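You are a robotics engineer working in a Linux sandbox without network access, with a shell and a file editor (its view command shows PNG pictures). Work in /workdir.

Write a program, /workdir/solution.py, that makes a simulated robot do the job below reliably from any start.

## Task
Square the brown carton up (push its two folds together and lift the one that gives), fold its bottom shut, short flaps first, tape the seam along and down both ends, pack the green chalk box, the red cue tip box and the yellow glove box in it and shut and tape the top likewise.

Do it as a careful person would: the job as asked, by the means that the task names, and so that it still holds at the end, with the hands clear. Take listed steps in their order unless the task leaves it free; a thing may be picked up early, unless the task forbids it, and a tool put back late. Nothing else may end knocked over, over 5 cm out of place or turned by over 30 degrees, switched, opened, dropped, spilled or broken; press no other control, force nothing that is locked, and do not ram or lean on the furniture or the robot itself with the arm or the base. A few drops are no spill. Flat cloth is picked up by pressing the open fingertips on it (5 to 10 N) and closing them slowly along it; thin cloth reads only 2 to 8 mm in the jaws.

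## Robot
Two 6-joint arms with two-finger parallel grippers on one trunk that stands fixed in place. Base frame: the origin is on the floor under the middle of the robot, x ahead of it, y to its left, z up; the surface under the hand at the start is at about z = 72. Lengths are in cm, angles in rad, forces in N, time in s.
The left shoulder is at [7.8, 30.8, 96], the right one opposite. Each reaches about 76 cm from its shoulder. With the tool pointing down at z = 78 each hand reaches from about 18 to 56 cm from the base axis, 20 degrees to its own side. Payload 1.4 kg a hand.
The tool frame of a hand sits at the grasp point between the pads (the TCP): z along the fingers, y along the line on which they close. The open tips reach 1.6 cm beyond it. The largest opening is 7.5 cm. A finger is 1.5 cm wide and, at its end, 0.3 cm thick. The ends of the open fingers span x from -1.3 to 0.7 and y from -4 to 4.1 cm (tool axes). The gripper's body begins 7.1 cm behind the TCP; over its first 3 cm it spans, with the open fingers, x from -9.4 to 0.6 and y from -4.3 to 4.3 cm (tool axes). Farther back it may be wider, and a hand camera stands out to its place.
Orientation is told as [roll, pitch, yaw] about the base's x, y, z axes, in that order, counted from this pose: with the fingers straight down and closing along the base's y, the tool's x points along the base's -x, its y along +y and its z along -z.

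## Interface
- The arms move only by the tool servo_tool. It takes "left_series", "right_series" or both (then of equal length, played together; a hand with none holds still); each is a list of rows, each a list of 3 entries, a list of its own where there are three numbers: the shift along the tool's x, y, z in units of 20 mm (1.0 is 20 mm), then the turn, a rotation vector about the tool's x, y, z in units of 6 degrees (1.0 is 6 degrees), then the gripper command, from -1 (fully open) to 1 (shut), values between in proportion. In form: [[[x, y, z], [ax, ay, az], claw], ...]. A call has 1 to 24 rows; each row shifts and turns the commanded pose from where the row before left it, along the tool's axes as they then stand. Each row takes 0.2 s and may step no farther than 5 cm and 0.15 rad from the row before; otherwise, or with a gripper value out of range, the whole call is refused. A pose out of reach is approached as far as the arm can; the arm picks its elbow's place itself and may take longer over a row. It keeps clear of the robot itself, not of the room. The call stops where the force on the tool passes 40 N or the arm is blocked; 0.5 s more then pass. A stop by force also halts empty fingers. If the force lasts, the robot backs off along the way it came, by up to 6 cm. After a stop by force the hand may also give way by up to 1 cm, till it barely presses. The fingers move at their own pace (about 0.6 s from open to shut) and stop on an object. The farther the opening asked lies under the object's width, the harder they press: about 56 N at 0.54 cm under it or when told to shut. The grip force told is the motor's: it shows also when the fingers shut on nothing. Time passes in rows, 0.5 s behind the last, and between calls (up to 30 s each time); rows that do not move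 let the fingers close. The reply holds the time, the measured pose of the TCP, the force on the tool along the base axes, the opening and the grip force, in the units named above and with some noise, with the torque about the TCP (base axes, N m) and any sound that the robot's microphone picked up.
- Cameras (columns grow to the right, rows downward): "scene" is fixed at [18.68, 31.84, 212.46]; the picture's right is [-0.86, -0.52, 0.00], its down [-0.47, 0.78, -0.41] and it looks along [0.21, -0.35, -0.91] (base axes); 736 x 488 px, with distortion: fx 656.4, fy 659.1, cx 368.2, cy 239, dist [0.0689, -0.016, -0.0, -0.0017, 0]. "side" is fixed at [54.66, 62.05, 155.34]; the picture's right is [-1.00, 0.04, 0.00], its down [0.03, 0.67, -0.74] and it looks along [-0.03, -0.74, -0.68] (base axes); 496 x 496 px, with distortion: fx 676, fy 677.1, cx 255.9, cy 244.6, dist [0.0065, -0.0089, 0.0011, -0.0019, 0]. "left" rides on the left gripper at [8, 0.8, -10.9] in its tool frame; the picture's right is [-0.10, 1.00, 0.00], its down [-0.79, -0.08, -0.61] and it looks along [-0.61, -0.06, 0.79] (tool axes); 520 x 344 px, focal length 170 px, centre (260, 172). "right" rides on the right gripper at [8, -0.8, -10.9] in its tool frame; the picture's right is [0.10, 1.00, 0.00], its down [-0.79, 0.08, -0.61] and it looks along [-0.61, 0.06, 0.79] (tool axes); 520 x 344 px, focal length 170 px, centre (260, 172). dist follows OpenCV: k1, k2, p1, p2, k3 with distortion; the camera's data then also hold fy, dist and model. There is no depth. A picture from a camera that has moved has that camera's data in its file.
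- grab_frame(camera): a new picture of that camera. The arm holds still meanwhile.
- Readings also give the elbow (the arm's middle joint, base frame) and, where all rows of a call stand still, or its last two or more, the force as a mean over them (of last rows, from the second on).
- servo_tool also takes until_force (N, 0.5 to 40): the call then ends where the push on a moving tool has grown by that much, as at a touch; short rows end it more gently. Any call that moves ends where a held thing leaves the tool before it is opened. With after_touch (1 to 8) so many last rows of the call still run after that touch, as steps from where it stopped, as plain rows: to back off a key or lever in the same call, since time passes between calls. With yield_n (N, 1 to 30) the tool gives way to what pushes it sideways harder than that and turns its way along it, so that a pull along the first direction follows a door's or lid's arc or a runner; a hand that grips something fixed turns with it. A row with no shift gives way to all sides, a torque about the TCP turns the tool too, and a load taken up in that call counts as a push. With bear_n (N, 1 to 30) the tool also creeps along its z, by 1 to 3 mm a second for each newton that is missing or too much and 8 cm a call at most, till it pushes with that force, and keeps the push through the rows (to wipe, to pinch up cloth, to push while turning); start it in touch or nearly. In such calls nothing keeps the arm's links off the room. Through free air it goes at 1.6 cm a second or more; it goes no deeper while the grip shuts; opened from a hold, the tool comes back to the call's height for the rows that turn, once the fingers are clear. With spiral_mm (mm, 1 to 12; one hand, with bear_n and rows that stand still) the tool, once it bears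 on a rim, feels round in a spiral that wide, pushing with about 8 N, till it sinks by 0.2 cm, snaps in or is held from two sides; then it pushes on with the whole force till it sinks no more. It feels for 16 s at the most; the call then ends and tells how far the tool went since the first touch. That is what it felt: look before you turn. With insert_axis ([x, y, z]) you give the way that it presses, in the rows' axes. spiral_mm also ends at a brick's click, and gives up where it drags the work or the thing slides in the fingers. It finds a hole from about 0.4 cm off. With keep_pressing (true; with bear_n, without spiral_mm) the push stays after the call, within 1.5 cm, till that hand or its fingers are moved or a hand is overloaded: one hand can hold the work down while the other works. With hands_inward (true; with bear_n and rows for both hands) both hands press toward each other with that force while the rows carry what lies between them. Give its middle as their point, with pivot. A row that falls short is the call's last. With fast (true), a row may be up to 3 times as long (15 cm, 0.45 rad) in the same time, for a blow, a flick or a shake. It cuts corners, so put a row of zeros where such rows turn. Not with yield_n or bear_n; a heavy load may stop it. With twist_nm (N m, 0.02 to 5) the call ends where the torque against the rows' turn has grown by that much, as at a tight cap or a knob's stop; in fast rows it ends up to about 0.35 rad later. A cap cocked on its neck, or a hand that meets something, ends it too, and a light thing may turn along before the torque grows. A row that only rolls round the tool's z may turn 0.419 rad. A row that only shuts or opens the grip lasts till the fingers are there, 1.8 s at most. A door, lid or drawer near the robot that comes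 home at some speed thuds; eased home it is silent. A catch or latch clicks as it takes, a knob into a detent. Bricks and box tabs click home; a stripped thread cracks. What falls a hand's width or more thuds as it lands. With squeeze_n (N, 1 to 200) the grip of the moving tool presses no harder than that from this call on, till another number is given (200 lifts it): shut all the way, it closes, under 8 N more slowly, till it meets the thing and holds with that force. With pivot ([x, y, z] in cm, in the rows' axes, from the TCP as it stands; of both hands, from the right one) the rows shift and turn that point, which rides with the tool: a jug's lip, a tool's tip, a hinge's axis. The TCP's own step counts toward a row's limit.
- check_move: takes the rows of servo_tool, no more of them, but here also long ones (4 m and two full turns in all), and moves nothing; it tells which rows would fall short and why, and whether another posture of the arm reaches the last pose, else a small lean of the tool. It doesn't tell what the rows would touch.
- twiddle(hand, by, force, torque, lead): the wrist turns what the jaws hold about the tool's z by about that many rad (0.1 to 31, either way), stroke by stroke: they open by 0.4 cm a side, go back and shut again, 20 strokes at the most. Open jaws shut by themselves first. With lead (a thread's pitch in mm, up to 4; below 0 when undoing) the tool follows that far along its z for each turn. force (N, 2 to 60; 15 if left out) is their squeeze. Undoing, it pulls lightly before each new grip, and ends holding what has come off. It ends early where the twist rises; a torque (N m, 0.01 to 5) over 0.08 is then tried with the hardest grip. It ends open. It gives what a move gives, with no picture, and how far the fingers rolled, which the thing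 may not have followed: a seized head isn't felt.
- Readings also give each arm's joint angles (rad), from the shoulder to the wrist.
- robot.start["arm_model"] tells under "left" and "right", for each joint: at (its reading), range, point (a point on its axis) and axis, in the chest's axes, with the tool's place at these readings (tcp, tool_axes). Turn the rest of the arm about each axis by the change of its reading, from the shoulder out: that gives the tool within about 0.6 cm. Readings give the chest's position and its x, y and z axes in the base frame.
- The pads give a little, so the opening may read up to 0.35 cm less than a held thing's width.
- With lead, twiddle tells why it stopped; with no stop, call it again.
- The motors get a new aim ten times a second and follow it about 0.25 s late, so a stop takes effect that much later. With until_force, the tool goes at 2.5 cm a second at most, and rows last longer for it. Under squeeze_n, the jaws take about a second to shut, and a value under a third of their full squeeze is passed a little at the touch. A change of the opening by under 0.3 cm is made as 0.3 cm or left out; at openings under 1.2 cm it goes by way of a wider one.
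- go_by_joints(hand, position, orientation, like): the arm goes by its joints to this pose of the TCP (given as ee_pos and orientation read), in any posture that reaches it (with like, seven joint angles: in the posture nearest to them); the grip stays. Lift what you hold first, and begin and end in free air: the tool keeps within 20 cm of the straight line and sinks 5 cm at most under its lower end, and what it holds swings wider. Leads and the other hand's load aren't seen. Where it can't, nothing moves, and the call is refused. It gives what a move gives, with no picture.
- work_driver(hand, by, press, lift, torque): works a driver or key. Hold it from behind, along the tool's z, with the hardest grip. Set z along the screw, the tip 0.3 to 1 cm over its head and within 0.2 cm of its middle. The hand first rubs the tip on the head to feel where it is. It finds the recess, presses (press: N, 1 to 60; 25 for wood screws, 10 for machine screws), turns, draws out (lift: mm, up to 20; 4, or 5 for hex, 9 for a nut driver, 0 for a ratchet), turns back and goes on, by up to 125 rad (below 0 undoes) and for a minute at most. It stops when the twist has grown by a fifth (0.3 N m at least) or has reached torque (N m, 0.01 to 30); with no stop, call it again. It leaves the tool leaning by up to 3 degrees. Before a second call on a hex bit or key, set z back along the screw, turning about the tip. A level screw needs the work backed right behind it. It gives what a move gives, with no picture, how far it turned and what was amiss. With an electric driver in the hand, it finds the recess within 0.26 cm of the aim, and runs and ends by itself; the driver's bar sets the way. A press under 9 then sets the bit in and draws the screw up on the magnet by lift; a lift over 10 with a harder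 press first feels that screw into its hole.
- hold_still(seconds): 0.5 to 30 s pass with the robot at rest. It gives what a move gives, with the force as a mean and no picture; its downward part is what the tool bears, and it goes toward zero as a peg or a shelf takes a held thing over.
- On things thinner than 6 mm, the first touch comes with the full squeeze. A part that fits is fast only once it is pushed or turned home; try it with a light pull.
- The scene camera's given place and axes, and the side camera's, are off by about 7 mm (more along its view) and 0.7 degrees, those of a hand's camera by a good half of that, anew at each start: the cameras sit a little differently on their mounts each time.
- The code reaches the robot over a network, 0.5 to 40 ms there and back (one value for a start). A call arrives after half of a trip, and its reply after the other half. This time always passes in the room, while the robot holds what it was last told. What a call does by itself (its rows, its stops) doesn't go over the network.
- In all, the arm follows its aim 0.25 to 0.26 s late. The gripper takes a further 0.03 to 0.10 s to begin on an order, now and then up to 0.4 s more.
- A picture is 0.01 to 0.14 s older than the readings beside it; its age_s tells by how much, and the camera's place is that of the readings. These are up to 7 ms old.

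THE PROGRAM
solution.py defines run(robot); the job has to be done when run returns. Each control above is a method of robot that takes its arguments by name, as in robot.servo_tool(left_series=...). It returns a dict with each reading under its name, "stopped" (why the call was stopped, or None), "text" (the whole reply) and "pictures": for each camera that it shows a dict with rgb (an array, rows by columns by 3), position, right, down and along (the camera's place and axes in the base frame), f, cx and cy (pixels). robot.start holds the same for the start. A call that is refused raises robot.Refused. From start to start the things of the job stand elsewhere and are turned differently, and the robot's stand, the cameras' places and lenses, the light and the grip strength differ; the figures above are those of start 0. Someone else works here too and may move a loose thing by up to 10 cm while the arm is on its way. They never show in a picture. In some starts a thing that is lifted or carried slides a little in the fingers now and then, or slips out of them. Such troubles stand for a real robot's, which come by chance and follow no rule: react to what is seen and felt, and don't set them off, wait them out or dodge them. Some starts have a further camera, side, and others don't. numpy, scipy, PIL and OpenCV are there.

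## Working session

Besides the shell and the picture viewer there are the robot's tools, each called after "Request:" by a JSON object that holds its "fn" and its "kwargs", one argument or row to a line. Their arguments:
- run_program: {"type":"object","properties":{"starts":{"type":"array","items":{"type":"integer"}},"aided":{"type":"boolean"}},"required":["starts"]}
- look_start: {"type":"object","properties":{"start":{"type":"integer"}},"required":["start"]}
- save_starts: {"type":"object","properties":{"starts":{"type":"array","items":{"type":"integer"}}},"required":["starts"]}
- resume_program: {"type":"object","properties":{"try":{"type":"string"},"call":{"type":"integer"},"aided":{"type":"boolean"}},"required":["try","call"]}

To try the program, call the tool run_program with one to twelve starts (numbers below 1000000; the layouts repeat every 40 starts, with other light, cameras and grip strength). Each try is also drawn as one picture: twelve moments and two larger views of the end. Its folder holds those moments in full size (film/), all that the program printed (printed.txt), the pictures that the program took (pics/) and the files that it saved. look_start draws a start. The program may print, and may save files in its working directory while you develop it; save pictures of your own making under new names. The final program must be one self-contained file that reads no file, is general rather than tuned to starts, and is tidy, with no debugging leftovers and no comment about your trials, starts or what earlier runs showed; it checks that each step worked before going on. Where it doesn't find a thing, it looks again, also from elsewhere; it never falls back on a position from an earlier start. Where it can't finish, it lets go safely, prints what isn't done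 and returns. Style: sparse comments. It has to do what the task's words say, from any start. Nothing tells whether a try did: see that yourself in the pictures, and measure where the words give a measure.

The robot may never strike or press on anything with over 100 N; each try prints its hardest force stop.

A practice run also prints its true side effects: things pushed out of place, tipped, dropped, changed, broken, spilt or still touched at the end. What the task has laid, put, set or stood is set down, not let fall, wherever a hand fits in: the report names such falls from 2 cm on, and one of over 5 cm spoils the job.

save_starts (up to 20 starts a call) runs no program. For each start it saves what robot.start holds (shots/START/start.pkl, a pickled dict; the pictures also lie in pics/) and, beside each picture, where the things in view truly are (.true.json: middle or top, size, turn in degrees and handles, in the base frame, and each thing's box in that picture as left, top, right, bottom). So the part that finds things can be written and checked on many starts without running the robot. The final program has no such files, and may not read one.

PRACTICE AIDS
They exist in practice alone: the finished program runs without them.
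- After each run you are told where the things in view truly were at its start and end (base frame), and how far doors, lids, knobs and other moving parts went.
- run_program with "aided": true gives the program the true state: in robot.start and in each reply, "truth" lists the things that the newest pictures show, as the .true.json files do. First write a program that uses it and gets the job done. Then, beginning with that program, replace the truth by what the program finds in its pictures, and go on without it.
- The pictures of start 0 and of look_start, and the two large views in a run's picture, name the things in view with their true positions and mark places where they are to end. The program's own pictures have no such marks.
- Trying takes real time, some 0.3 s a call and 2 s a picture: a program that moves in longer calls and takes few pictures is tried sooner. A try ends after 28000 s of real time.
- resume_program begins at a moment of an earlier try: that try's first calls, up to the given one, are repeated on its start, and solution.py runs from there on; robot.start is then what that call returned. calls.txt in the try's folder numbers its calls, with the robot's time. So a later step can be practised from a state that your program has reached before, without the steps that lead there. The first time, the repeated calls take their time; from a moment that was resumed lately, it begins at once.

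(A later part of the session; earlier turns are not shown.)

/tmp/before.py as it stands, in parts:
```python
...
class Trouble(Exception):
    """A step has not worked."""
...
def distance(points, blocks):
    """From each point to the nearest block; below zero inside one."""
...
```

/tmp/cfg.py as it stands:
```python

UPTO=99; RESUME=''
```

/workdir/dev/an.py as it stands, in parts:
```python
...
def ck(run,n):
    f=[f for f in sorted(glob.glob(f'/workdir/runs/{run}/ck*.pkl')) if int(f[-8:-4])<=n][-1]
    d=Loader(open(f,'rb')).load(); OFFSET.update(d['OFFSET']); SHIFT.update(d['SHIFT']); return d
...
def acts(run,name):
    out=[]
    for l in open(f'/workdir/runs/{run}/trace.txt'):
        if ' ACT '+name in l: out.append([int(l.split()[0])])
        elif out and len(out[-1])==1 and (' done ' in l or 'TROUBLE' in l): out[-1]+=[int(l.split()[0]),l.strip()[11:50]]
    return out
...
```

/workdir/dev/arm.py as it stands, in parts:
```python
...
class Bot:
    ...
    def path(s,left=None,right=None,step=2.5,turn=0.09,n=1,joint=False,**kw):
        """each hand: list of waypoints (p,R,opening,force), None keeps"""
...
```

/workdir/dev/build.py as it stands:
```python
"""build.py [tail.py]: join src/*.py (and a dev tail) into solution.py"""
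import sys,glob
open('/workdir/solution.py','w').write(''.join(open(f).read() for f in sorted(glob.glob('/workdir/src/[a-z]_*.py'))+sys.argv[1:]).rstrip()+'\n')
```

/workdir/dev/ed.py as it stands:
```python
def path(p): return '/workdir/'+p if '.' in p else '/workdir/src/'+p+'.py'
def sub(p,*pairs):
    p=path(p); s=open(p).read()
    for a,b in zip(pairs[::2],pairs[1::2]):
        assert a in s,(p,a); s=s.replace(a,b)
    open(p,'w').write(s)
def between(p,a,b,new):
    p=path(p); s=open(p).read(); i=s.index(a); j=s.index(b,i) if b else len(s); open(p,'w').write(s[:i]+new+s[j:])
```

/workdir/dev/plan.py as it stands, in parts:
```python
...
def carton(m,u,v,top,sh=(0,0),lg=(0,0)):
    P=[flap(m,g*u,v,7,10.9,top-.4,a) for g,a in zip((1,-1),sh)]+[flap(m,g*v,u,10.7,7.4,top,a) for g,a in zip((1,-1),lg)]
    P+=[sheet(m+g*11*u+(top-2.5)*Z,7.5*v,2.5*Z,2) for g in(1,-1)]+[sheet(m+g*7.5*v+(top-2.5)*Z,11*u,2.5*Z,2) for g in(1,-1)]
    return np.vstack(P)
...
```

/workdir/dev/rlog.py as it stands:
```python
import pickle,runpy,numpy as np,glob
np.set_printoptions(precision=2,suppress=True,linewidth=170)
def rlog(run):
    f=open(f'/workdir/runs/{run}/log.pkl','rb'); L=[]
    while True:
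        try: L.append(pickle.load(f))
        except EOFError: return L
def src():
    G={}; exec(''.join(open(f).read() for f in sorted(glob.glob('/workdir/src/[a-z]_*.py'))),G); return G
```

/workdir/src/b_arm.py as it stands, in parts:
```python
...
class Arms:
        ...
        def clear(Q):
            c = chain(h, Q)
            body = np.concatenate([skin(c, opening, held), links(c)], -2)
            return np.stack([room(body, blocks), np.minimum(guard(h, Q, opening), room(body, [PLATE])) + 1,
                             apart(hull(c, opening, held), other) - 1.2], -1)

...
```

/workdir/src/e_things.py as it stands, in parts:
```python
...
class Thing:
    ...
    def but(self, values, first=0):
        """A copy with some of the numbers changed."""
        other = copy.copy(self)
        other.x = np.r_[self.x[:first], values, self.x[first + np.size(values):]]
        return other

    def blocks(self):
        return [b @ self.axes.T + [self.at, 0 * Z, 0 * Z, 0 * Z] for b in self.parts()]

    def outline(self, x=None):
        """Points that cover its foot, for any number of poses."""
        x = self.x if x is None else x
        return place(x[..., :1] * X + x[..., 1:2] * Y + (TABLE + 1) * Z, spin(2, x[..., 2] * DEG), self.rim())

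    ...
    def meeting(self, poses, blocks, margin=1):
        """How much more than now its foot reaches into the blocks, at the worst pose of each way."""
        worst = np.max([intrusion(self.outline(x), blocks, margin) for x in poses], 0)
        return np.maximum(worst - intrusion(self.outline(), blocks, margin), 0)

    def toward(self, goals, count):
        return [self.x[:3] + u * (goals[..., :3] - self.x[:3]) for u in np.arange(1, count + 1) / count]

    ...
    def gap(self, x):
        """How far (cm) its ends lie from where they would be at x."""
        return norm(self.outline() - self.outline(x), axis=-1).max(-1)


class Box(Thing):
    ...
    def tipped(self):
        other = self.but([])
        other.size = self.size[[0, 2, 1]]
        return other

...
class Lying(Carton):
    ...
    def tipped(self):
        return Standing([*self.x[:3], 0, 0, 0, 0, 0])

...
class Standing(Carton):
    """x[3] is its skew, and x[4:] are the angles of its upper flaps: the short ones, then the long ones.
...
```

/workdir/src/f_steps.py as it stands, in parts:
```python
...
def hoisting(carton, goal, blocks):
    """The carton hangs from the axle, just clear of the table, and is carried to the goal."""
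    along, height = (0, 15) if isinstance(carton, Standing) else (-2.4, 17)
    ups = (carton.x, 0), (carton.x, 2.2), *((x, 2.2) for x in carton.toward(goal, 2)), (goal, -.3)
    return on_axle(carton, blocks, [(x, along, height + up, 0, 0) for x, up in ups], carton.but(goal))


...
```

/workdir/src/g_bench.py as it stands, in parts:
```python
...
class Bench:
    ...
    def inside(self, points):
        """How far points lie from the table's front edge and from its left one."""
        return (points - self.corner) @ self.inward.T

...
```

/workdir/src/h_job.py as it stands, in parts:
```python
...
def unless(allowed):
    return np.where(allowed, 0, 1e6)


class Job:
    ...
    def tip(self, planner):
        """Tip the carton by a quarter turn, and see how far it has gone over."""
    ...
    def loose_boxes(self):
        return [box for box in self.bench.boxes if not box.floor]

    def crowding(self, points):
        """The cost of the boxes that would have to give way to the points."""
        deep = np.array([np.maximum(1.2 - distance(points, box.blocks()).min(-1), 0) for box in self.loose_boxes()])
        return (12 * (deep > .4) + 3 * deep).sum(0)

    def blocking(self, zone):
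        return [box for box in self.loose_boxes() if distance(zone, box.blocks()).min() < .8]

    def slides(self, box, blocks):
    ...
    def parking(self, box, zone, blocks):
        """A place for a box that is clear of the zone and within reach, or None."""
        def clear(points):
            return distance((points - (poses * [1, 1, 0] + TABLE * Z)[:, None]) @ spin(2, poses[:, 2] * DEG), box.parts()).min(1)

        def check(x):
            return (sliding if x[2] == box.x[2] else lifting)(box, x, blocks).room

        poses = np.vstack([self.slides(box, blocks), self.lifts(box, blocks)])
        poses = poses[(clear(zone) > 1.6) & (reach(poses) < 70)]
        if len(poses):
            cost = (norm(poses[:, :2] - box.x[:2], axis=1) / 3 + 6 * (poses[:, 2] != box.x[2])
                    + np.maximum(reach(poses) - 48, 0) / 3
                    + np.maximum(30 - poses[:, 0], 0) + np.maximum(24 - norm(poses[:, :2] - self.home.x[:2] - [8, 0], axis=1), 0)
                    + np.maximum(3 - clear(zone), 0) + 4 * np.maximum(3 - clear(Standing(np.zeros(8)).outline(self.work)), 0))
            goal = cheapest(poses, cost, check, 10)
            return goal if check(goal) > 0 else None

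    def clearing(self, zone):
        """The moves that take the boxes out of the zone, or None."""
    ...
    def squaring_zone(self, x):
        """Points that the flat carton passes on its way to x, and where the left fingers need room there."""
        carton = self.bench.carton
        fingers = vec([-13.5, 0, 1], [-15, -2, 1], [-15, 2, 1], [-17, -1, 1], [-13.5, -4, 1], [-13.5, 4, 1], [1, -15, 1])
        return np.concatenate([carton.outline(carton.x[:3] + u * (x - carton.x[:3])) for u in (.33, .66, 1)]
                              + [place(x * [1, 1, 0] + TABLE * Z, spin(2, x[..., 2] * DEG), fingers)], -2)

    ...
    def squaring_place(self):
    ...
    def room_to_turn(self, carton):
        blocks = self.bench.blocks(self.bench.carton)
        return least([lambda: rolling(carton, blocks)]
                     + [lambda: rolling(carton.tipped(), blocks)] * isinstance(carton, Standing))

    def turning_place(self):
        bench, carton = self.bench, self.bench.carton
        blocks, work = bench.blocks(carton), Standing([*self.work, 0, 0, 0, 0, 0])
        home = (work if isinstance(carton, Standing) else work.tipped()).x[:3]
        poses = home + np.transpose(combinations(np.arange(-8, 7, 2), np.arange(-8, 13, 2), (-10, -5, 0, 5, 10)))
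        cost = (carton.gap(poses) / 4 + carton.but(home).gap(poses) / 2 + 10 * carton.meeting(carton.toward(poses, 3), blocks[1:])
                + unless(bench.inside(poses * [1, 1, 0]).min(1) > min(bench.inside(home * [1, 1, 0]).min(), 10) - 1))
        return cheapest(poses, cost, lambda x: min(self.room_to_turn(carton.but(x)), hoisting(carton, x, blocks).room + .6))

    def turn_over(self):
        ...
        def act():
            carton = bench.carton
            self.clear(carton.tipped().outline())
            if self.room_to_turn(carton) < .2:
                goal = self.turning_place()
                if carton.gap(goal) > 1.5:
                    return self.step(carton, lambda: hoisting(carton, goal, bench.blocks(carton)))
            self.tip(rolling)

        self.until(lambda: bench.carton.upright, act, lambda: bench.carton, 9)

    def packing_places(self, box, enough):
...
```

```bash
cd /workdir && sed -n 585,760p src/f_steps.py
```

```text
def on_axle(carton, blocks, path, result):
    """Two fingertips hold the carton by its long walls, like an axle, and take it through stations.

    These are a pose on the table, the axle's place along and above that, the carton's tilt, and the push downward."""
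    long, high = (11.4, 9.1) if isinstance(carton, Standing) else (9.1, 11.4)
    body, options, found = block(vec(-path[0][1], 0, high - path[0][2]), long * X, 7.8 * Y, high * Z), {}, {}

    def axle(x, along, height, tilt, _, share=1):
        return vec(*x[:2], TABLE + height) + along * heading(x[2]), spin(2, x[2] * DEG) @ spin(1, -share * tilt * DEG)

    def hand(h, R, follow, station, gap, force):
        (p, Q), out = axle(*station, follow), SIDE[h] * heading(station[0][2] + 90)
        return Way(tcp(p + (7.8 + gap) * out, Q @ R, -out), Q @ R, 0, -force * out - station[4] * Z)

    for h in HANDS:
        aside, flip, lean, roll, follow = combinations((36, 44, 50, 56, 62), (1, -1), (-20, -10, 0, 10),
                                                       range(0, 360, 15), (-.4, 0, .3))
        R = turn(Y, roll) @ frame(-SIDE[h] * Y, x=Z) @ spin(1, lean * DEG) @ spin(0, flip * aside * DEG)
        stages = [Stage(way.p, way.R, blocks + [body @ Q.T + np.outer((1, 0, 0, 0), p)], 0, way.force)
                  for gap, force, stations in ((1, 9, path), (3, 0, (path[0], path[-1]))) for station in stations
                  for way, (p, Q) in [(hand(h, R, follow, station, gap, force), axle(*station))]]
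        cost = np.interp(aside, [36, 44, 50, 62], [2.5, .4, 0, .3]) + abs(lean + 8) / 30 + abs(follow) - follow / 2
        options[h], found[h] = rate(h, stages, cost, 100), (R, follow, aside)
    *picks, spare = pair(options['left'], options['right'], [(k, k) for k in range(len(path))])
    found = {h: [column[i] for column in found[h]] for h, i in zip(HANDS, picks)}
    squeeze = np.interp(min(aside for *_, aside in found.values()), [36, 44, 50], [12, 8.5, 7.5])

    def at(station, force, gap=0):
        return {h: hand(h, R, follow, station, gap, force) for h, (R, follow, _) in found.items()}

    def act(arms):
        arms.move(step=1, **at(path[0], 0, .5))
        for station in path:
            arms.move(step=.7, rows=3, **at(station, squeeze))
            if sum(SIDE[h] * (arms.goal(h)[0] - arms.pose(h)[0]) @ heading(station[0][2] + 90) for h in HANDS) > 2.2:
                raise Trouble('the carton has slipped from the fingertips')
        arms.move(step=.7, **at(path[-1], 0, 3))
        return result

    return Plan(spare, at(path[0], 0, 3), act)


SWING = (5, 12.3, 0, 0), (6, 17.5, 20, 0), (7, 21.8, 60, 0), (6.5, 21.5, 90, 0), (5.5, 16.6, 90, 0)
TOPPLE = ((-4.6, 16, 0, 0), (-4.6, 16, 0, 2), (-12, 16.1, 26, 2), (-17, 14.4, 44, 1), (-20.3, 11.8, 60, 0), (-21.5, 7.5, 79, 0),
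          (-13, 6.3, 84, 0), (-13, 4.3, 90, 0))


def rolling(carton, blocks):
    """From its flaps the carton is lifted and swings onto an end wall; from there it is tipped over that wall's edge."""
    path = SWING if isinstance(carton, Standing) else TOPPLE
    return on_axle(carton, blocks, [(carton.x, *station) for station in path], carton.tipped())


def hoisting(carton, goal, blocks):
    """The carton hangs from the axle, just clear of the table, and is carried to the goal."""
    along, height = (0, 15) if isinstance(carton, Standing) else (-2.4, 17)
    ups = (carton.x, 0), (carton.x, 2.2), *((x, 2.2) for x in carton.toward(goal, 2)), (goal, -.3)
    return on_axle(carton, blocks, [(x, along, height + up, 0, 0) for x, up in ups], carton.but(goal))


# ---------------------------------------------------------------- the boxes

def sliding(box, goal, blocks):
    """A fingertip presses on a box and drags it; behind its middle, unless the box is on edge and is to tip over."""
    shift, plans = vec(*goal[:2], TABLE) - box.at, []
    pull, R = unit(shift), tacky(cone(-Z, (0, 20, 35, 45, 55, 65), 24))
    R, ahead = R[R[:, 2, 1] > -.65], (.5 if box.on_edge else -1.3) * np.clip(2 * pull @ box.axes[:, 1], -1, 1)
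    P, cost = tcp(box.at + box.height * Z + ahead * box.axes[:, 1], R, -Z), 2 * R[:, 2, 2] + 2 + (R[:, 2, 2] > -.6)
    for h in HANDS:
        options = rate(h, [Stage(P + 2.5 * Z, R, blocks), Stage(P + Z, R, blocks + box.blocks(), 0, -7 * Z)]
                       + [Stage(P + u * shift, R, blocks, 0, -7 * Z + 3 * pull) for u in (.5, 1)], cost, 1)
        i = options.index[0]

        def act(arms, h=h, p=P[i]):
            arms.move(step=1, **{h: Way(p + .8 * Z)})
            arms.move(step=.4, **{h: Way(p, force=-3 * Z)})
            if arms.pose(h)[0][2] < p[2] - 1.3:
                raise Trouble('the fingertip has missed the box')
            arms.move(step=.9, **{h: [Way(force=-box.pressure * Z), Way(force=box.pressure * (.45 * pull - Z)), Way(p + shift)]})
            arms.move(**{h: [Way(force=-5 * Z), Way(p + shift + .7 * Z, force=0 * Z), Way(p + shift + 3 * Z)]})
            return box.but(goal[:2])

        plans.append(lone(options, {h: Way(P[i] + 2.5 * Z, R[i], 0)}, act))
    return better(plans)


def grasps(box, flip, lean, offset):
    """Poses of a hand that takes a box by its long sides."""
    along = flip[:, None] * box.axes[:, 0]
    return box.at + (box.height - .2) * Z + offset[:, None] * along, frame(tilted(-Z, along, lean), x=along)


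def picking(options, h, box, p, R, then):
    """The plan for picking a box up; its action tells the hand and what is to follow."""
    def act(arms):
        arms.move(step=1.2, **{h: Way(p)})
        arms.grip(h, 0, 15)
        if abs(arms.width(h) - box.size[1] + .2) > 1:
            raise Trouble(f'the fingers have not closed on the {box.name}')
        spine = (box.at + box.height / 2 * Z - p + np.outer((-1, 0, 1), box.axes[:, 0]) * (box.size[0] / 2 - 2)) @ R
        arms.load[h] = Load(1.5, spine[1], np.c_[spine, [3.1] * 3], box, Way(p, R, 7.5))
        arms.move(step=1.5, **{h: Way(p + 6 * Z)})
        return h, *then

    return lone(options, {h: Way(p + 5 * Z, R, 7.5)}, act)


def lifting(box, goal, blocks):
    """A hand takes a box up so that it can set it down at the goal."""
    flip, turned, lean, offset = combinations((1, -1), (0, 180), np.arange(-40, 41, 10), (-2, 0, 2))
    (grasp, G), Q, plans = grasps(box, flip, lean, offset), turn(Z, goal[2] + turned - box.x[2]), []
    P, R = vec(*goal[:2], TABLE) + apply(Q, grasp - box.at), Q @ G
    for h in HANDS:
        options = rate(h, [Stage(p + up * Z, r, blocks, 7.5) for p, r in ((grasp, G), (P, R)) for up in (0, 7)],
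                       abs(lean) / 30 + abs(offset) / 8, 1)
        i = options.index[0]
        plans.append(picking(options, h, box, grasp[i], G[i], [Way(P[i], R[i], 7.5)]))
    return better(plans)


# How far from the middle line and how high each box is to lie: two side by side, and the third across them.
SLOTS = {'green': (3.1, .8), 'red': (-3.1, .8), 'yellow': (0, 3.8)}


def funnel(B, along, top):
    """How far to shift sets of balls to keep them midway between two walls, and farthest from their top edges."""
    over, out = B[..., 2] - top, (B[..., :3] * along[:, None]).sum(-1)
    reach = B[..., 3] + 1.5 * np.exp(-(over / 2.5) ** 2) - np.maximum(over - B[..., 3], 0) ** 2 / 2
    return -((out + reach).max(-1) + (out - reach).min(-1)) / 2


def packing(carton, box, blocks):
    """A hand takes a box up so that it can lower it into the carton; with its camera it is nearly as long as that."""
    u, v, (aside, floor), plans = carton.side(0)[0], carton.side(2)[0], SLOTS[box.paint], []
    choices = (np.arange(-50, 26, 5), (-2.5, -1.2, 0, 1.2, 2.5)) if aside else (np.arange(-2, 11, 2), (2.9, 3.5))
    flip, way, lean, offset = combinations((1, -1), (1, -1), *choices)
    b, down = way[:, None] * (u if aside else v), tilted(-Z, np.sign(aside) * v, 10 if aside else 0)
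    (grasp, G), R = grasps(box, flip, lean, offset), frame(tilted(down, b, lean), x=b)
    centre = apply(np.swapaxes(G, 1, 2), box.at + box.height / 2 * Z - grasp)
    rise = np.linspace(0, 19 - floor, 10)[:, None, None] * down / down[2] + 0 * b
    path = aside * v + (floor + box.height / 2 + (.9 if aside else .5)) * Z + rise
    ends = np.stack([end * (box.size[0] / 2 - 1) * b for end in (1, -1)], 1)
    B = np.concatenate([skin(Stage(path - apply(R, centre), R, None), box.size[1]),
                        np.insert(path[:, :, None] + ends, 3, 1, -1)], 2)
    path = carton.at + path + (funnel(B, b, carton.top + 6.8)[..., None] if aside else .3) * b
    P, sheets = path - apply(R, centre), carton.blocks()[:8]
    cost = (abs(lean) / 40 + abs(offset) / 8 + abs((path[0] - carton.at) @ u) / 4
            + 30 * np.maximum((2 if aside else 1.4) - distance(path[:-1, :, None] + ends, sheets).min((0, 2)), 0))
    walls = blocks + sheets + [block(m + up - unit(up), along, unit(up), 5.5 * thick) for m, along, up, thick in sheets[4:]]
    for h in HANDS:
        options = rate(h, [Stage(grasp + up * Z, G, walls, 7.5) for up in (5, 0)]
                       + [Stage(p, R, walls, box.size[1]) for p in P], cost, 1)
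        i = options.index[0]
        plans.append(picking(options, h, box, grasp[i], G[i], [[Way(p[i], R[i]) for p in P[::-1]]]))
    return better(plans)


def lowering(carton, planned, box, h, ways):
    """The held box goes in along ways that were made for the carton as planned."""
    Q = carton.axes @ planned.axes.T
    ways = [Way(carton.at + Q @ (way.p - planned.at), Q @ way.R) for way in ways]

    def act(arms):
        try:
            for part, step in (ways[1:4], 1.2), (ways[4:6], .9), (ways[6:8], .9), (ways[8:], .7):
                arms.move(step=step, **{h: part})
                if arms.width(h) < 2.3 or (arms.pose(h)[0] - part[-1].p)[2] > 2:
                    raise Trouble(f'the {box.name} does not go in')
        except Trouble:
            arms.move(step=1.2, **{h: [way for way in ways[:0:-1] if way.p[2] > arms.pose(h)[0][2]] + ways[:1]})
            raise
        box.floor, arms.load[h] = SLOTS[box.paint][1], EMPTY
        arms.grip(h, arms.width(h) + .9)
        arms.move(step=1.5, **{h: ways[-2::-1]})

    return Plan(1.5 - planned.gap(carton.x), {h: ways[0]}, act)
```

```bash
cd /workdir && cat > /tmp/a.py <<'EOF'
from an import *
for run in sorted(os.path.basename(p) for p in glob.glob('/workdir/runs/13[0-3]_*')+glob.glob('/workdir/runs/12[89]_*')):
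    try: A=acts(run,'on_axle')
    except Exception as e: continue
    out=[]
    for a in A:
        try:
            d=ck(run,a[0]); job=d['job']; b=job.bench; c=b.carton
            z=c.tipped().outline()
            out.append(' '.join('%s%.1f'%(x.name[0],distance(z,x.blocks()).min()) for x in job.loose_boxes() if distance(z,x.blocks()).min()<2.5))
        except Exception as e: out.append('ERR'+type(e).__name__)
    print(run,out)
EOF
dev/py /tmp/a.py | grep -v "\['', ''\]" | cut -c1-120; cat dev/all.sh
```

```text
128_start268 []
129_start283 []
130_start145 []
130_start173 []
130_start231 []
130_start236 []
130_start238 []
130_start268 []
130_start271 []
130_start275 []
130_start281 []
130_start283 []
131_start324 ['', 'r2.4']
131_start325 ['g-0.9', '', '', '', '', '', '', '', '']
131_start328 ['g-1.0', '']
131_start332 ['g2.2', 'g2.2']
132_start337 ['y-0.1', '']
132_start342 ['g-1.0', '']
133_start346 ['r1.4 y-1.0', 'r1.7 y-1.0']
133_start347 ['g-1.0', '']
133_start350 ['r-1.0', '']
133_start351 ['g0.9 r0.9', 'g0.8 r1.1']
#!/bin/bash
# all.sh UPTO starts... : dry runs on both cpus
cd /workdir; export UPTO=$1; shift; printf '%s\n' "$@" | xargs -P2 -n1 dev/py dev/dry.py 2>&1 | sort -n
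```

```bash
cd /workdir && for r in 131_start328 132_start337 132_start342 133_start347 133_start350 133_start351; do echo "== $r"; awk '/STEP 5/{f=1} /STEP 6/{f=0} f' runs/$r/trace.txt | grep -E "ACT|TROUBLE|see (green|red|yellow)" | sed 's/ f[0-9-].*//; s/  */ /g' | cut -c1-80; done; cat dev/dry.py | head -70
```

```text
== 131_start328
 378 753 see green box off0.2 [38.9 7.4 44.1] 
 378 753 ACT sliding
 387 767 see green box off0.5 [41.6 11.5 44.0] 
 393 781 ACT on_axle
 412 814 ACT on_axle
== 132_start337
 339 675 see yellow box off0.6 [34.4 8.9 -164.5] 
 340 676 ACT picking
 355 705 see yellow box off1.1 [53.3 8.0 62.1] 
 362 720 ACT on_axle
 379 747 ACT on_axle
== 132_start342
 483 930 see green box off1.0 [23.8 -3.4 53.7] 
 484 931 ACT sliding
 493 944 see green box off0.5 [20.7 -10.2 55.1] 
 499 958 ACT on_axle
 518 992 ACT on_axle
== 133_start347
 396 817 see green box off0.3 [35.2 3.9 56.7] 
 396 817 ACT picking
 411 847 see green box off0.6 [37.7 -25.9 -35.4] 
 416 859 ACT on_axle
 433 888 ACT on_axle
== 133_start350
 520 923 see red box off0.5 [29.9 7.9 56.4] 
 520 923 ACT picking
 536 949 see red box off0.3 [48.1 8.6 148.1] 
 542 963 ACT on_axle
 561 994 ACT on_axle
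== 133_start351
 388 769 ACT on_axle
 404 792 see green box off0.4 [42.7 11.8 118.6] 
 404 792 ACT sliding
 413 806 see green box off0.3 [46.4 12.0 118.7] 
 418 817 ACT on_axle
"""dry.py starts...: the job on a kinematic robot; perception returns what the steps expect"""
import sys,time,traceback,os; sys.path.insert(0,'/workdir/dev')
os.environ['OMP_NUM_THREADS']=os.environ['OPENBLAS_NUM_THREADS']='1'
from rlog import src
import util,numpy as np,pickle
G=src(); globals().update(G)
class Fake:
    class Refused(Exception): pass
    def __init__(s,n):
        st,s.T=util.load(n); s.start=st; s.t=0; s.calls=0; s.warn={}; s.tag=''; s.sq={h:0 for h in HANDS}
        s.q={h:np.delete(st[h+'_joint angles'],2) for h in HANDS}; s.c={h:chain(h,s.q[h])[:2] for h in HANDS}; s.o={h:7.5 for h in HANDS}
    def read(s):
        r=dict(t=round(s.t,1),stopped=None,text='')
        for h in HANDS:
            a=s.job.arms; r.update({h+'_joint angles':np.insert(s.q[h],2,0),h+'_opening':s.o[h]})
        return r
    def servo_tool(s,left_series=None,right_series=None,**k):
        S={h:v for h,v in (('left',left_series),('right',right_series)) if v}; s.calls+=1
        for i in range(len(next(iter(S.values())))):
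            for h,v in S.items():
                d,a,c=map(np.array,v[i]); p,R=s.c[h]
                assert norm(d)*2<5 and norm(a)*6*DEG<.15,('row too long',h,i,d,a)
                s.c[h]=(p+R@d*2,R@Rotation.from_rotvec(a*6*DEG).as_matrix()); s.o[h]=float((1-c)*3.75); s.q[h],m=joints(h,*s.c[h])
                s.sq[h]=k.get('squeeze_n',s.sq[h] if s.o[h]==0 else 0)
                if s.o[h]==0 and s.sq[h] in (15,200): s.o[h]=5 if s.sq[h]==15 else 2
                for n,x in (('limit',10*m+.1),('guard',guard(h,s.q[h],s.o[h])+.5)):
                    if x<0: key=s.tag+' '+h[0]+n; s.warn[key]=min(s.warn.get(key,0),round(float(x),1))
            x=apart(*[hull(chain(h,s.q[h])) for h in HANDS]); s.t+=.2
            if x<-1 and os.environ.get('TB'): print(round(x,1),[(f.name,f.lineno) for f in traceback.extract_stack()[-6:-1]],s.q)
            if x<.3: key=s.tag+' arms'; s.warn[key]=min(s.warn.get(key,9),round(float(x),1))
        s.t+=.5; return s.read()
    def hold_still(s,seconds): s.t+=seconds; return s.read()
class Stuck(Exception): pass
def say(*a):
    if os.environ.get('TB'): traceback.print_exc(limit=-3)
    r=Fake.now; r.log.append('!'+str(a[-1])[-14:].replace(' ','_'))
    if sum(x[0]=='!' for x in r.log)==1: save(r.job,'%d_first'%r.n)
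    if sum(x==r.log[-1] for x in r.log[-7:])>=3: raise Stuck(a[-1])
G['print']=say
class Saver(pickle.Pickler):
    def persistent_id(s,o):
        if isinstance(o,type) and (G.get(o.__name__) is o and o.__module__ in('builtins',Job.__module__) and o.__name__ not in dir(__builtins__) or o is Fake): return o.__name__
class Loader(pickle.Unpickler):
    def persistent_load(s,k): return globals()[k]
def save(job,name):
    os.makedirs('/tmp/dry',exist_ok=True)
    with open('/tmp/dry/%s.pkl'%name,'wb') as f: Saver(f).dump(job)
Job.troubles=0
def load(name):
    job=Loader(open('/tmp/dry/%s.pkl'%name,'rb')).load(); Fake.now=job.arms.robot; Fake.now.log=[]; return job
Arms.angles=lambda s,h: s.aim[h] if h in s.aim else np.delete(s.read[h+'_joint angles'],2)
Arms.reset=lambda s,h,f=Arms.reset:(f(s,h),s.unsure.update({h:False}))
edges=pickle.load(open('/workdir/dev/edges.pkl','rb')); edges[38]=vec(48,34,72),heading(-45)
def survey(b):
    r=b.arms.robot; T=r.T; c,e,t=util.flat(T); b.carton.x=vec(*c[:2],bearing(e),2); g=T['red tape gun']
    b.gun.x=vec(*(vec(*g['centre'])+spin(2,g['yaw']*DEG)@[3.75,.85,0])[:2],g['yaw'])
    for box in b.boxes: o=[v for k,v in T.items() if k.startswith(box.paint) and k.endswith('box')][0]; box.x=vec(*o['centre'][:2],o['yaw'])
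    for h in HANDS: b.arms.glide(**{h:[TOUR[h][-1]]})
    b.corner,away=edges[r.n]; L=T.get('carton leaflet'); tent=[]
    L=L or dict(yaw=-135,centre=b.corner+57*away+38*np.cross(away,Z))
    if L:
        w=heading(L['yaw']+90); al=np.cross(Z,w); mid=vec(*L['centre'][:2],TABLE)-9.64*w; slope=13.25*Z+7.65*w; back=4*unit(np.cross(slope,al)); back*=np.sign(back@w)
        tent=[block(mid+slope+back,23*al,slope,back),block(mid+17.5*w+13.25*Z,23*al,2.5*w,13.25*Z),block(mid+20*w-56*al+13.25*Z,23*al,5*w,13.25*Z)]
    b.furnish(away,tent); b.loose=[b.carton,b.gun,*b.boxes]; b.fence()
Bench.survey=survey
def glance(b,thing,*a): b.arms.robot.pics+=3; return 0
def identify(b,*s): b.loose[b.loose.index(b.carton)]=b.carton=s[0]; b.look(b.carton)
Bench.identify=identify; Bench.seek=lambda b,*s:s
Bench.slip=lambda b:np.zeros(3); Arms.heard=property(lambda a:'rip snap' if sys._getframe(1).f_code.co_name=='act' else 'rip',lambda a,x:None)
Bench.glance=glance; Bench.tape_seen=lambda b,c,*a:np.ones(6)
```

```bash
cd /workdir && cat > /tmp/e.py <<'EOF'
from ed import *
sub('h_job',
"""        if len(poses):
            cost = (norm(poses[:, :2] - box.x[:2], axis=1) / 3""",
"""        if len(poses):
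            work = Standing([*self.work, 0, 0, 0, 0, 0])
            cost = (norm(poses[:, :2] - box.x[:2], axis=1) / 3""",
"""                    + np.maximum(3 - clear(zone), 0) + 4 * np.maximum(3 - clear(Standing(np.zeros(8)).outline(self.work)), 0))
""",
"""                    + np.maximum(3 - clear(zone), 0) + 4 * np.maximum(3 - clear(work.outline()), 0)
                    + 2 * np.maximum(3 - clear(work.tipped().outline()), 0) * (not self.bench.carton.upright))
""",
"""    def blocking(self, zone):
        return [box for box in self.loose_boxes() if distance(zone, box.blocks()).min() < .8]
""",
"""    def blocking(self, zone, margin=.8):
        return [box for box in self.loose_boxes() if distance(zone, box.blocks()).min() < margin]
""",
"""10 * carton.meeting(carton.toward(poses, 3), blocks[1:])
                + unless(bench.inside(poses""",
"""10 * carton.meeting(carton.toward(poses, 3), blocks[1:])
                + self.crowding(np.array([carton.but(x).tipped().outline() for x in poses]))
                + unless(bench.inside(poses""",
"""            carton = bench.carton
            self.clear(carton.tipped().outline())
            if self.room_to_turn(carton) < .2:
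""",
"""            carton, landing = bench.carton, bench.carton.tipped().outline()
            self.clear(landing)
            if self.blocking(landing) or self.room_to_turn(carton) < .2:
""",
"""hoisting(carton, goal, bench.blocks(carton)))
            self.tip(rolling)
""",
"""hoisting(carton, goal, bench.blocks(carton)))
            if self.blocking(landing, -.5):
                raise Trouble('a box lies where the carton would land')
            self.tip(rolling)
""")
EOF
dev/py /tmp/e.py && cat > /tmp/a.py <<'EOF'
from an import *
run='133_start346'
d=ck(run,373); job=d['job']; b=job.bench; c=b.carton
x=job.turning_place(); print(x, c.gap(x), job.room_to_turn(c.but(x)), hoisting(c,x,b.blocks(c)).room, [t.name for t in job.blocking(c.but(x).tipped().outline())])
d=ck(run,84); job=d['job']; b=job.bench
g=job.squaring_place(); print(g,[(m[0].name,m[1]) for m in job.clearing(job.squaring_zone(g))])
EOF
dev/py /tmp/a.py; ls /tmp/*.txt /tmp/dry* 2>/dev/null | head
```

```text
[ 38.17  -9.29 150.  ] 10.704553529623098 3 3.0 []
[  47.28   -7.27 -124.81] [('yellow box', array([35.71, 10.35, 26.05]))]
/tmp/all.txt
/tmp/all16a.txt
/tmp/all16b.txt
/tmp/dry1.txt
/tmp/dry1.txt
/tmp/dry2.txt
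/tmp/dry2.txt
/tmp/dry_a.txt
/tmp/dry_a.txt
/tmp/dry_all.txt
```

```bash
cd /workdir && cat dev/mk.sh && dev/mk.sh 9 133 && grep -n "RESUME\|UPTO" solution.py | head; dev/py dev/ends.py 133 | tail -3
```

```text
#!/bin/bash
# mk.sh [UPTO] [RESUME run] : build solution.py with the dev tail
cd /workdir; echo -e "\nUPTO=${1:-99}; RESUME='${2:-}'" > /tmp/cfg.py; python3 dev/build.py dev/tail.py /tmp/cfg.py "${@:3}"; python3 -m py_compile solution.py
2817:        d=next(filter(None,map(same,sorted(glob.glob('/workdir/runs/%s_start%s/ck*.pkl'%(RESUME,os.getcwd().split('start')[-1]))))))
2821:    for i,(name,step) in list(enumerate(steps))[L.step:UPTO]:
2831:UPTO=9; RESUME='133'
```

Request:
{"fn": "resume_program", "kwargs": {
  "try": "133_start346",
  "call": 373
}}

```text
start 346: the program ran to its end; ended at 1047 s after 163 calls; force stops 0; side effects: none; picture: runs/134_start346/film.png
truly, at the start (base frame, cm): brown carton middle [37.1, -4.6, 72.2], turned -145.0 degrees; green chalk box middle [47.6, 19.8, 73.4], turned -143.0 degrees; brown carton inside top [34.5, -0.9, 79.8], turned -145.0 degrees; red cue tip box middle [50.6, 11.2, 73.5], turned 54.0 degrees; yellow glove box middle [58.7, 6.7, 73.7], turned -150.0 degrees; brown carton back bottom flap middle [19.7, -5.9, 73.1], turned to 0.0 degrees (shut 90.0, open 0.0); brown carton back wall middle [24.8, -13.2, 73.1], turned to 178.0 degrees (shut 90.0, open 0.0); brown carton front bottom flap middle [32.0, 2.7, 72.2], turned to 0.0 degrees (shut 90.0, open 0.0); brown carton left bottom flap middle [35.1, 4.4, 72.8], turned to 0.0 degrees (shut 90.0, open 0.0); brown carton back top flap middle [29.9, -20.5, 73.1], turned to 0.0 degrees (shut 90.0, open 0.0); brown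 carton left wall middle [40.0, -2.6, 72.8], turned to 2.0 degrees (shut 90.0, open 0.0); brown carton front top flap middle [42.2, -11.9, 72.2], turned to 0.0 degrees (shut 90.0, open 0.0); brown carton left top flap middle [44.8, -9.6, 72.8], turned to 0.0 degrees (shut 90.0, open 0.0); red tape gun middle [18.1, -38.8, 74.9], turned -57.0 degrees
truly, at the end (base frame, cm): brown carton middle [33.6, -0.2, 77.2], turned -25.0 degrees; green chalk box middle [34.3, -4.9, 74.1], turned 160.0 degrees; brown carton inside top [30.4, -7.1, 72.8], turned -25.0 degrees; red cue tip box middle [33.1, -11.3, 74.2], turned -23.0 degrees; yellow glove box middle [30.6, -7.0, 77.1], turned -120.0 degrees; brown carton front top flap middle [33.6, -0.2, 86.1], turned to 0.7 degrees (shut 90.0, open 0.0); brown carton back top flap middle [27.8, -14.3, 86.1], turned to 0.9 degrees (shut 90.0, open 0.0); brown carton right top flap middle [40.9, -11.9, 85.7], turned to 0.2 degrees (shut 90.0, open 0.0); brown carton left top flap middle [20.4, -2.6, 85.7], turned to -1.5 degrees (shut 90.0, open 0.0); brown carton back wall middle [27.8, -14.4, 77.2], turned to 92.6 degrees (shut 90.0, open 0.0); brown carton right wall middle [40.9, -12.0, 77.2], turned to 87.4 degrees (shut 90.0, open 0.0); brown carton left wall middle [20.5, -2.6, 77.2], turned to 87.4 degrees (shut 90.0, open 0.0); brown carton front bottom flap middle [32.0, -3.6, 72.2], turned to 90.1 degrees (shut 90.0, open 0.0); brown carton left bottom flap middle [24.1, -4.1, 72.6], turned to 89.9 degrees (shut 90.0, open 0.0); brown carton right bottom flap middle [37.3, -10.5, 72.6], turned to 89.8 degrees (shut 90.0, open 0.0); brown carton back bottom flap middle [29.4, -10.9, 72.2], turned to 90.2 degrees (shut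 90.0, open 0.0)
truly, parts that move: brown carton back bottom flap turns from 90 (shut) to 0 (open) degrees: 0 at the start, -2.9 to 90.3 on the way, 90.2 at the end; brown carton back wall turns from 90 (shut) to 0 (open) degrees: 178 at the start, 45 to 178 on the way, 92.6 at the end; brown carton front bottom flap turns from 90 (shut) to 0 (open) degrees: 0 at the start, -0.8 to 90.3 on the way, 90.1 at the end; brown carton left bottom flap turns from 90 (shut) to 0 (open) degrees: 0 at the start, 0 to 151.1 on the way, 89.9 at the end; brown carton back top flap turns from 90 (shut) to 0 (open) degrees: 0 at the start, -4.7 to 2.5 on the way, 0.9 at the end; brown carton left wall turns from 90 (shut) to 0 (open) degrees: 2 at the start, 2 to 135 on the way, 87.4 at the end; brown carton front top flap turns from 90 (shut) to 0 (open) degrees: 0 at the start, 0 to 4 on the way, 0.7 at the end; brown carton left top flap turns from 90 (shut) to 0 (open) degrees: 0 at the start, -1.7 to 0.2 on the way, -1.5 at the end
END t1047
```

View /workdir/v/a.jpg

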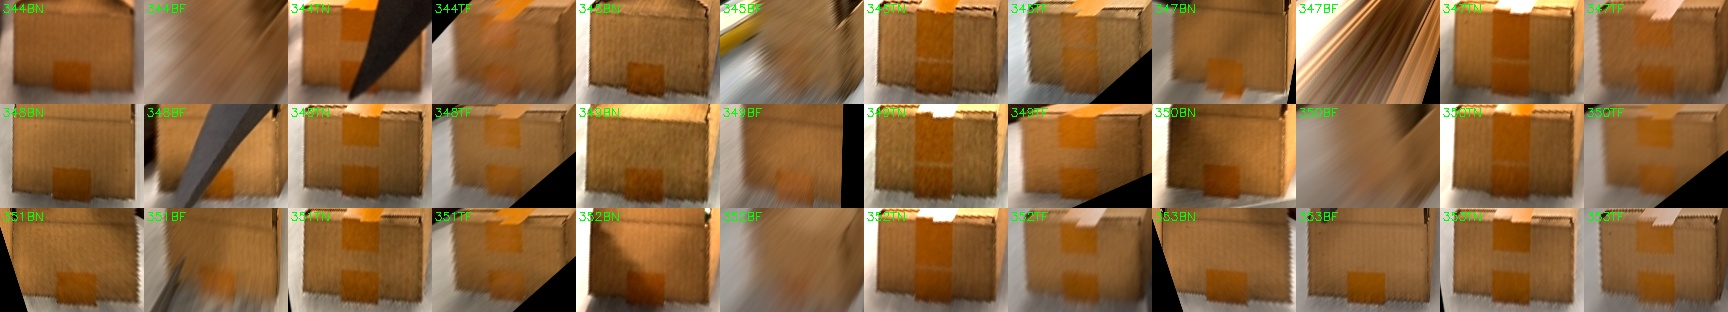

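```bash
cd /workdir && grep -E "ACT|TROUBLE|STEP|see carton" runs/134_start346/trace.txt | sed 's/ f[0-9-].*//; s/  */ /g' | cut -c1-90 | head -24; (dev/all.sh 99 $(seq 0 39) > /tmp/dry_c30.txt 2>&1 &) ; ls -t /tmp/dry*.txt /tmp/all*.txt | head -3
```

```text
 373 733 STEP 5 turning it over
 378 749 see carton off0.1 [44.9 -1.9 147.2 -4.0 92.0 92.0 90.0 90.0] 
 378 749 ACT on_axle
 390 766 see carton off0.9 [38.1 -9.4 153.1 -3.7 92.0 92.0 90.0 90.0] 
 395 779 see carton off0.3 [37.8 -9.5 153.3 -2.5 92.0 92.0 90.0 90.0] 
 395 779 ACT on_axle
 407 799 see carton off0.6 [30.1 -5.3 155.1] 
 412 812 see carton off0.3 [30.1 -5.5 155.8] 
 412 812 ACT on_axle
 428 841 see carton off0.8 [37.9 -9.1 157.6 2.1 0.0 0.0 0.0 -0.0] 
 428 841 STEP 6 packing the green box
 446 877 ACT picking
 454 890 see carton off0.5 [38.0 -9.2 159.0 0.7 0.0 0.0 -0.0 -0.0] 
 454 890 ACT lowering
 460 903 STEP 7 packing the red box
 471 920 ACT picking
 478 932 see carton off0.7 [38.1 -8.8 157.7 1.6 0.0 0.0 -0.0 -0.0] 
 479 934 ACT lowering
 485 946 STEP 8 packing the yellow box
 494 965 see carton off0.6 [37.8 -9.1 156.8 2.4 0.0 0.0 -0.0 -0.0] 
 495 967 ACT shifting
 506 984 see carton off1.1 [30.6 -7.6 155.4 2.9 0.0 0.0 -0.0 -0.0] 
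 517 1009 ACT picking
 524 1021 see carton None [30.6 -7.6 155.4 2.9 0.0 0.0 -0.0 -0.0] 
/tmp/all.txt
/tmp/dry_a.txt
/tmp/dry_pack.txt
```

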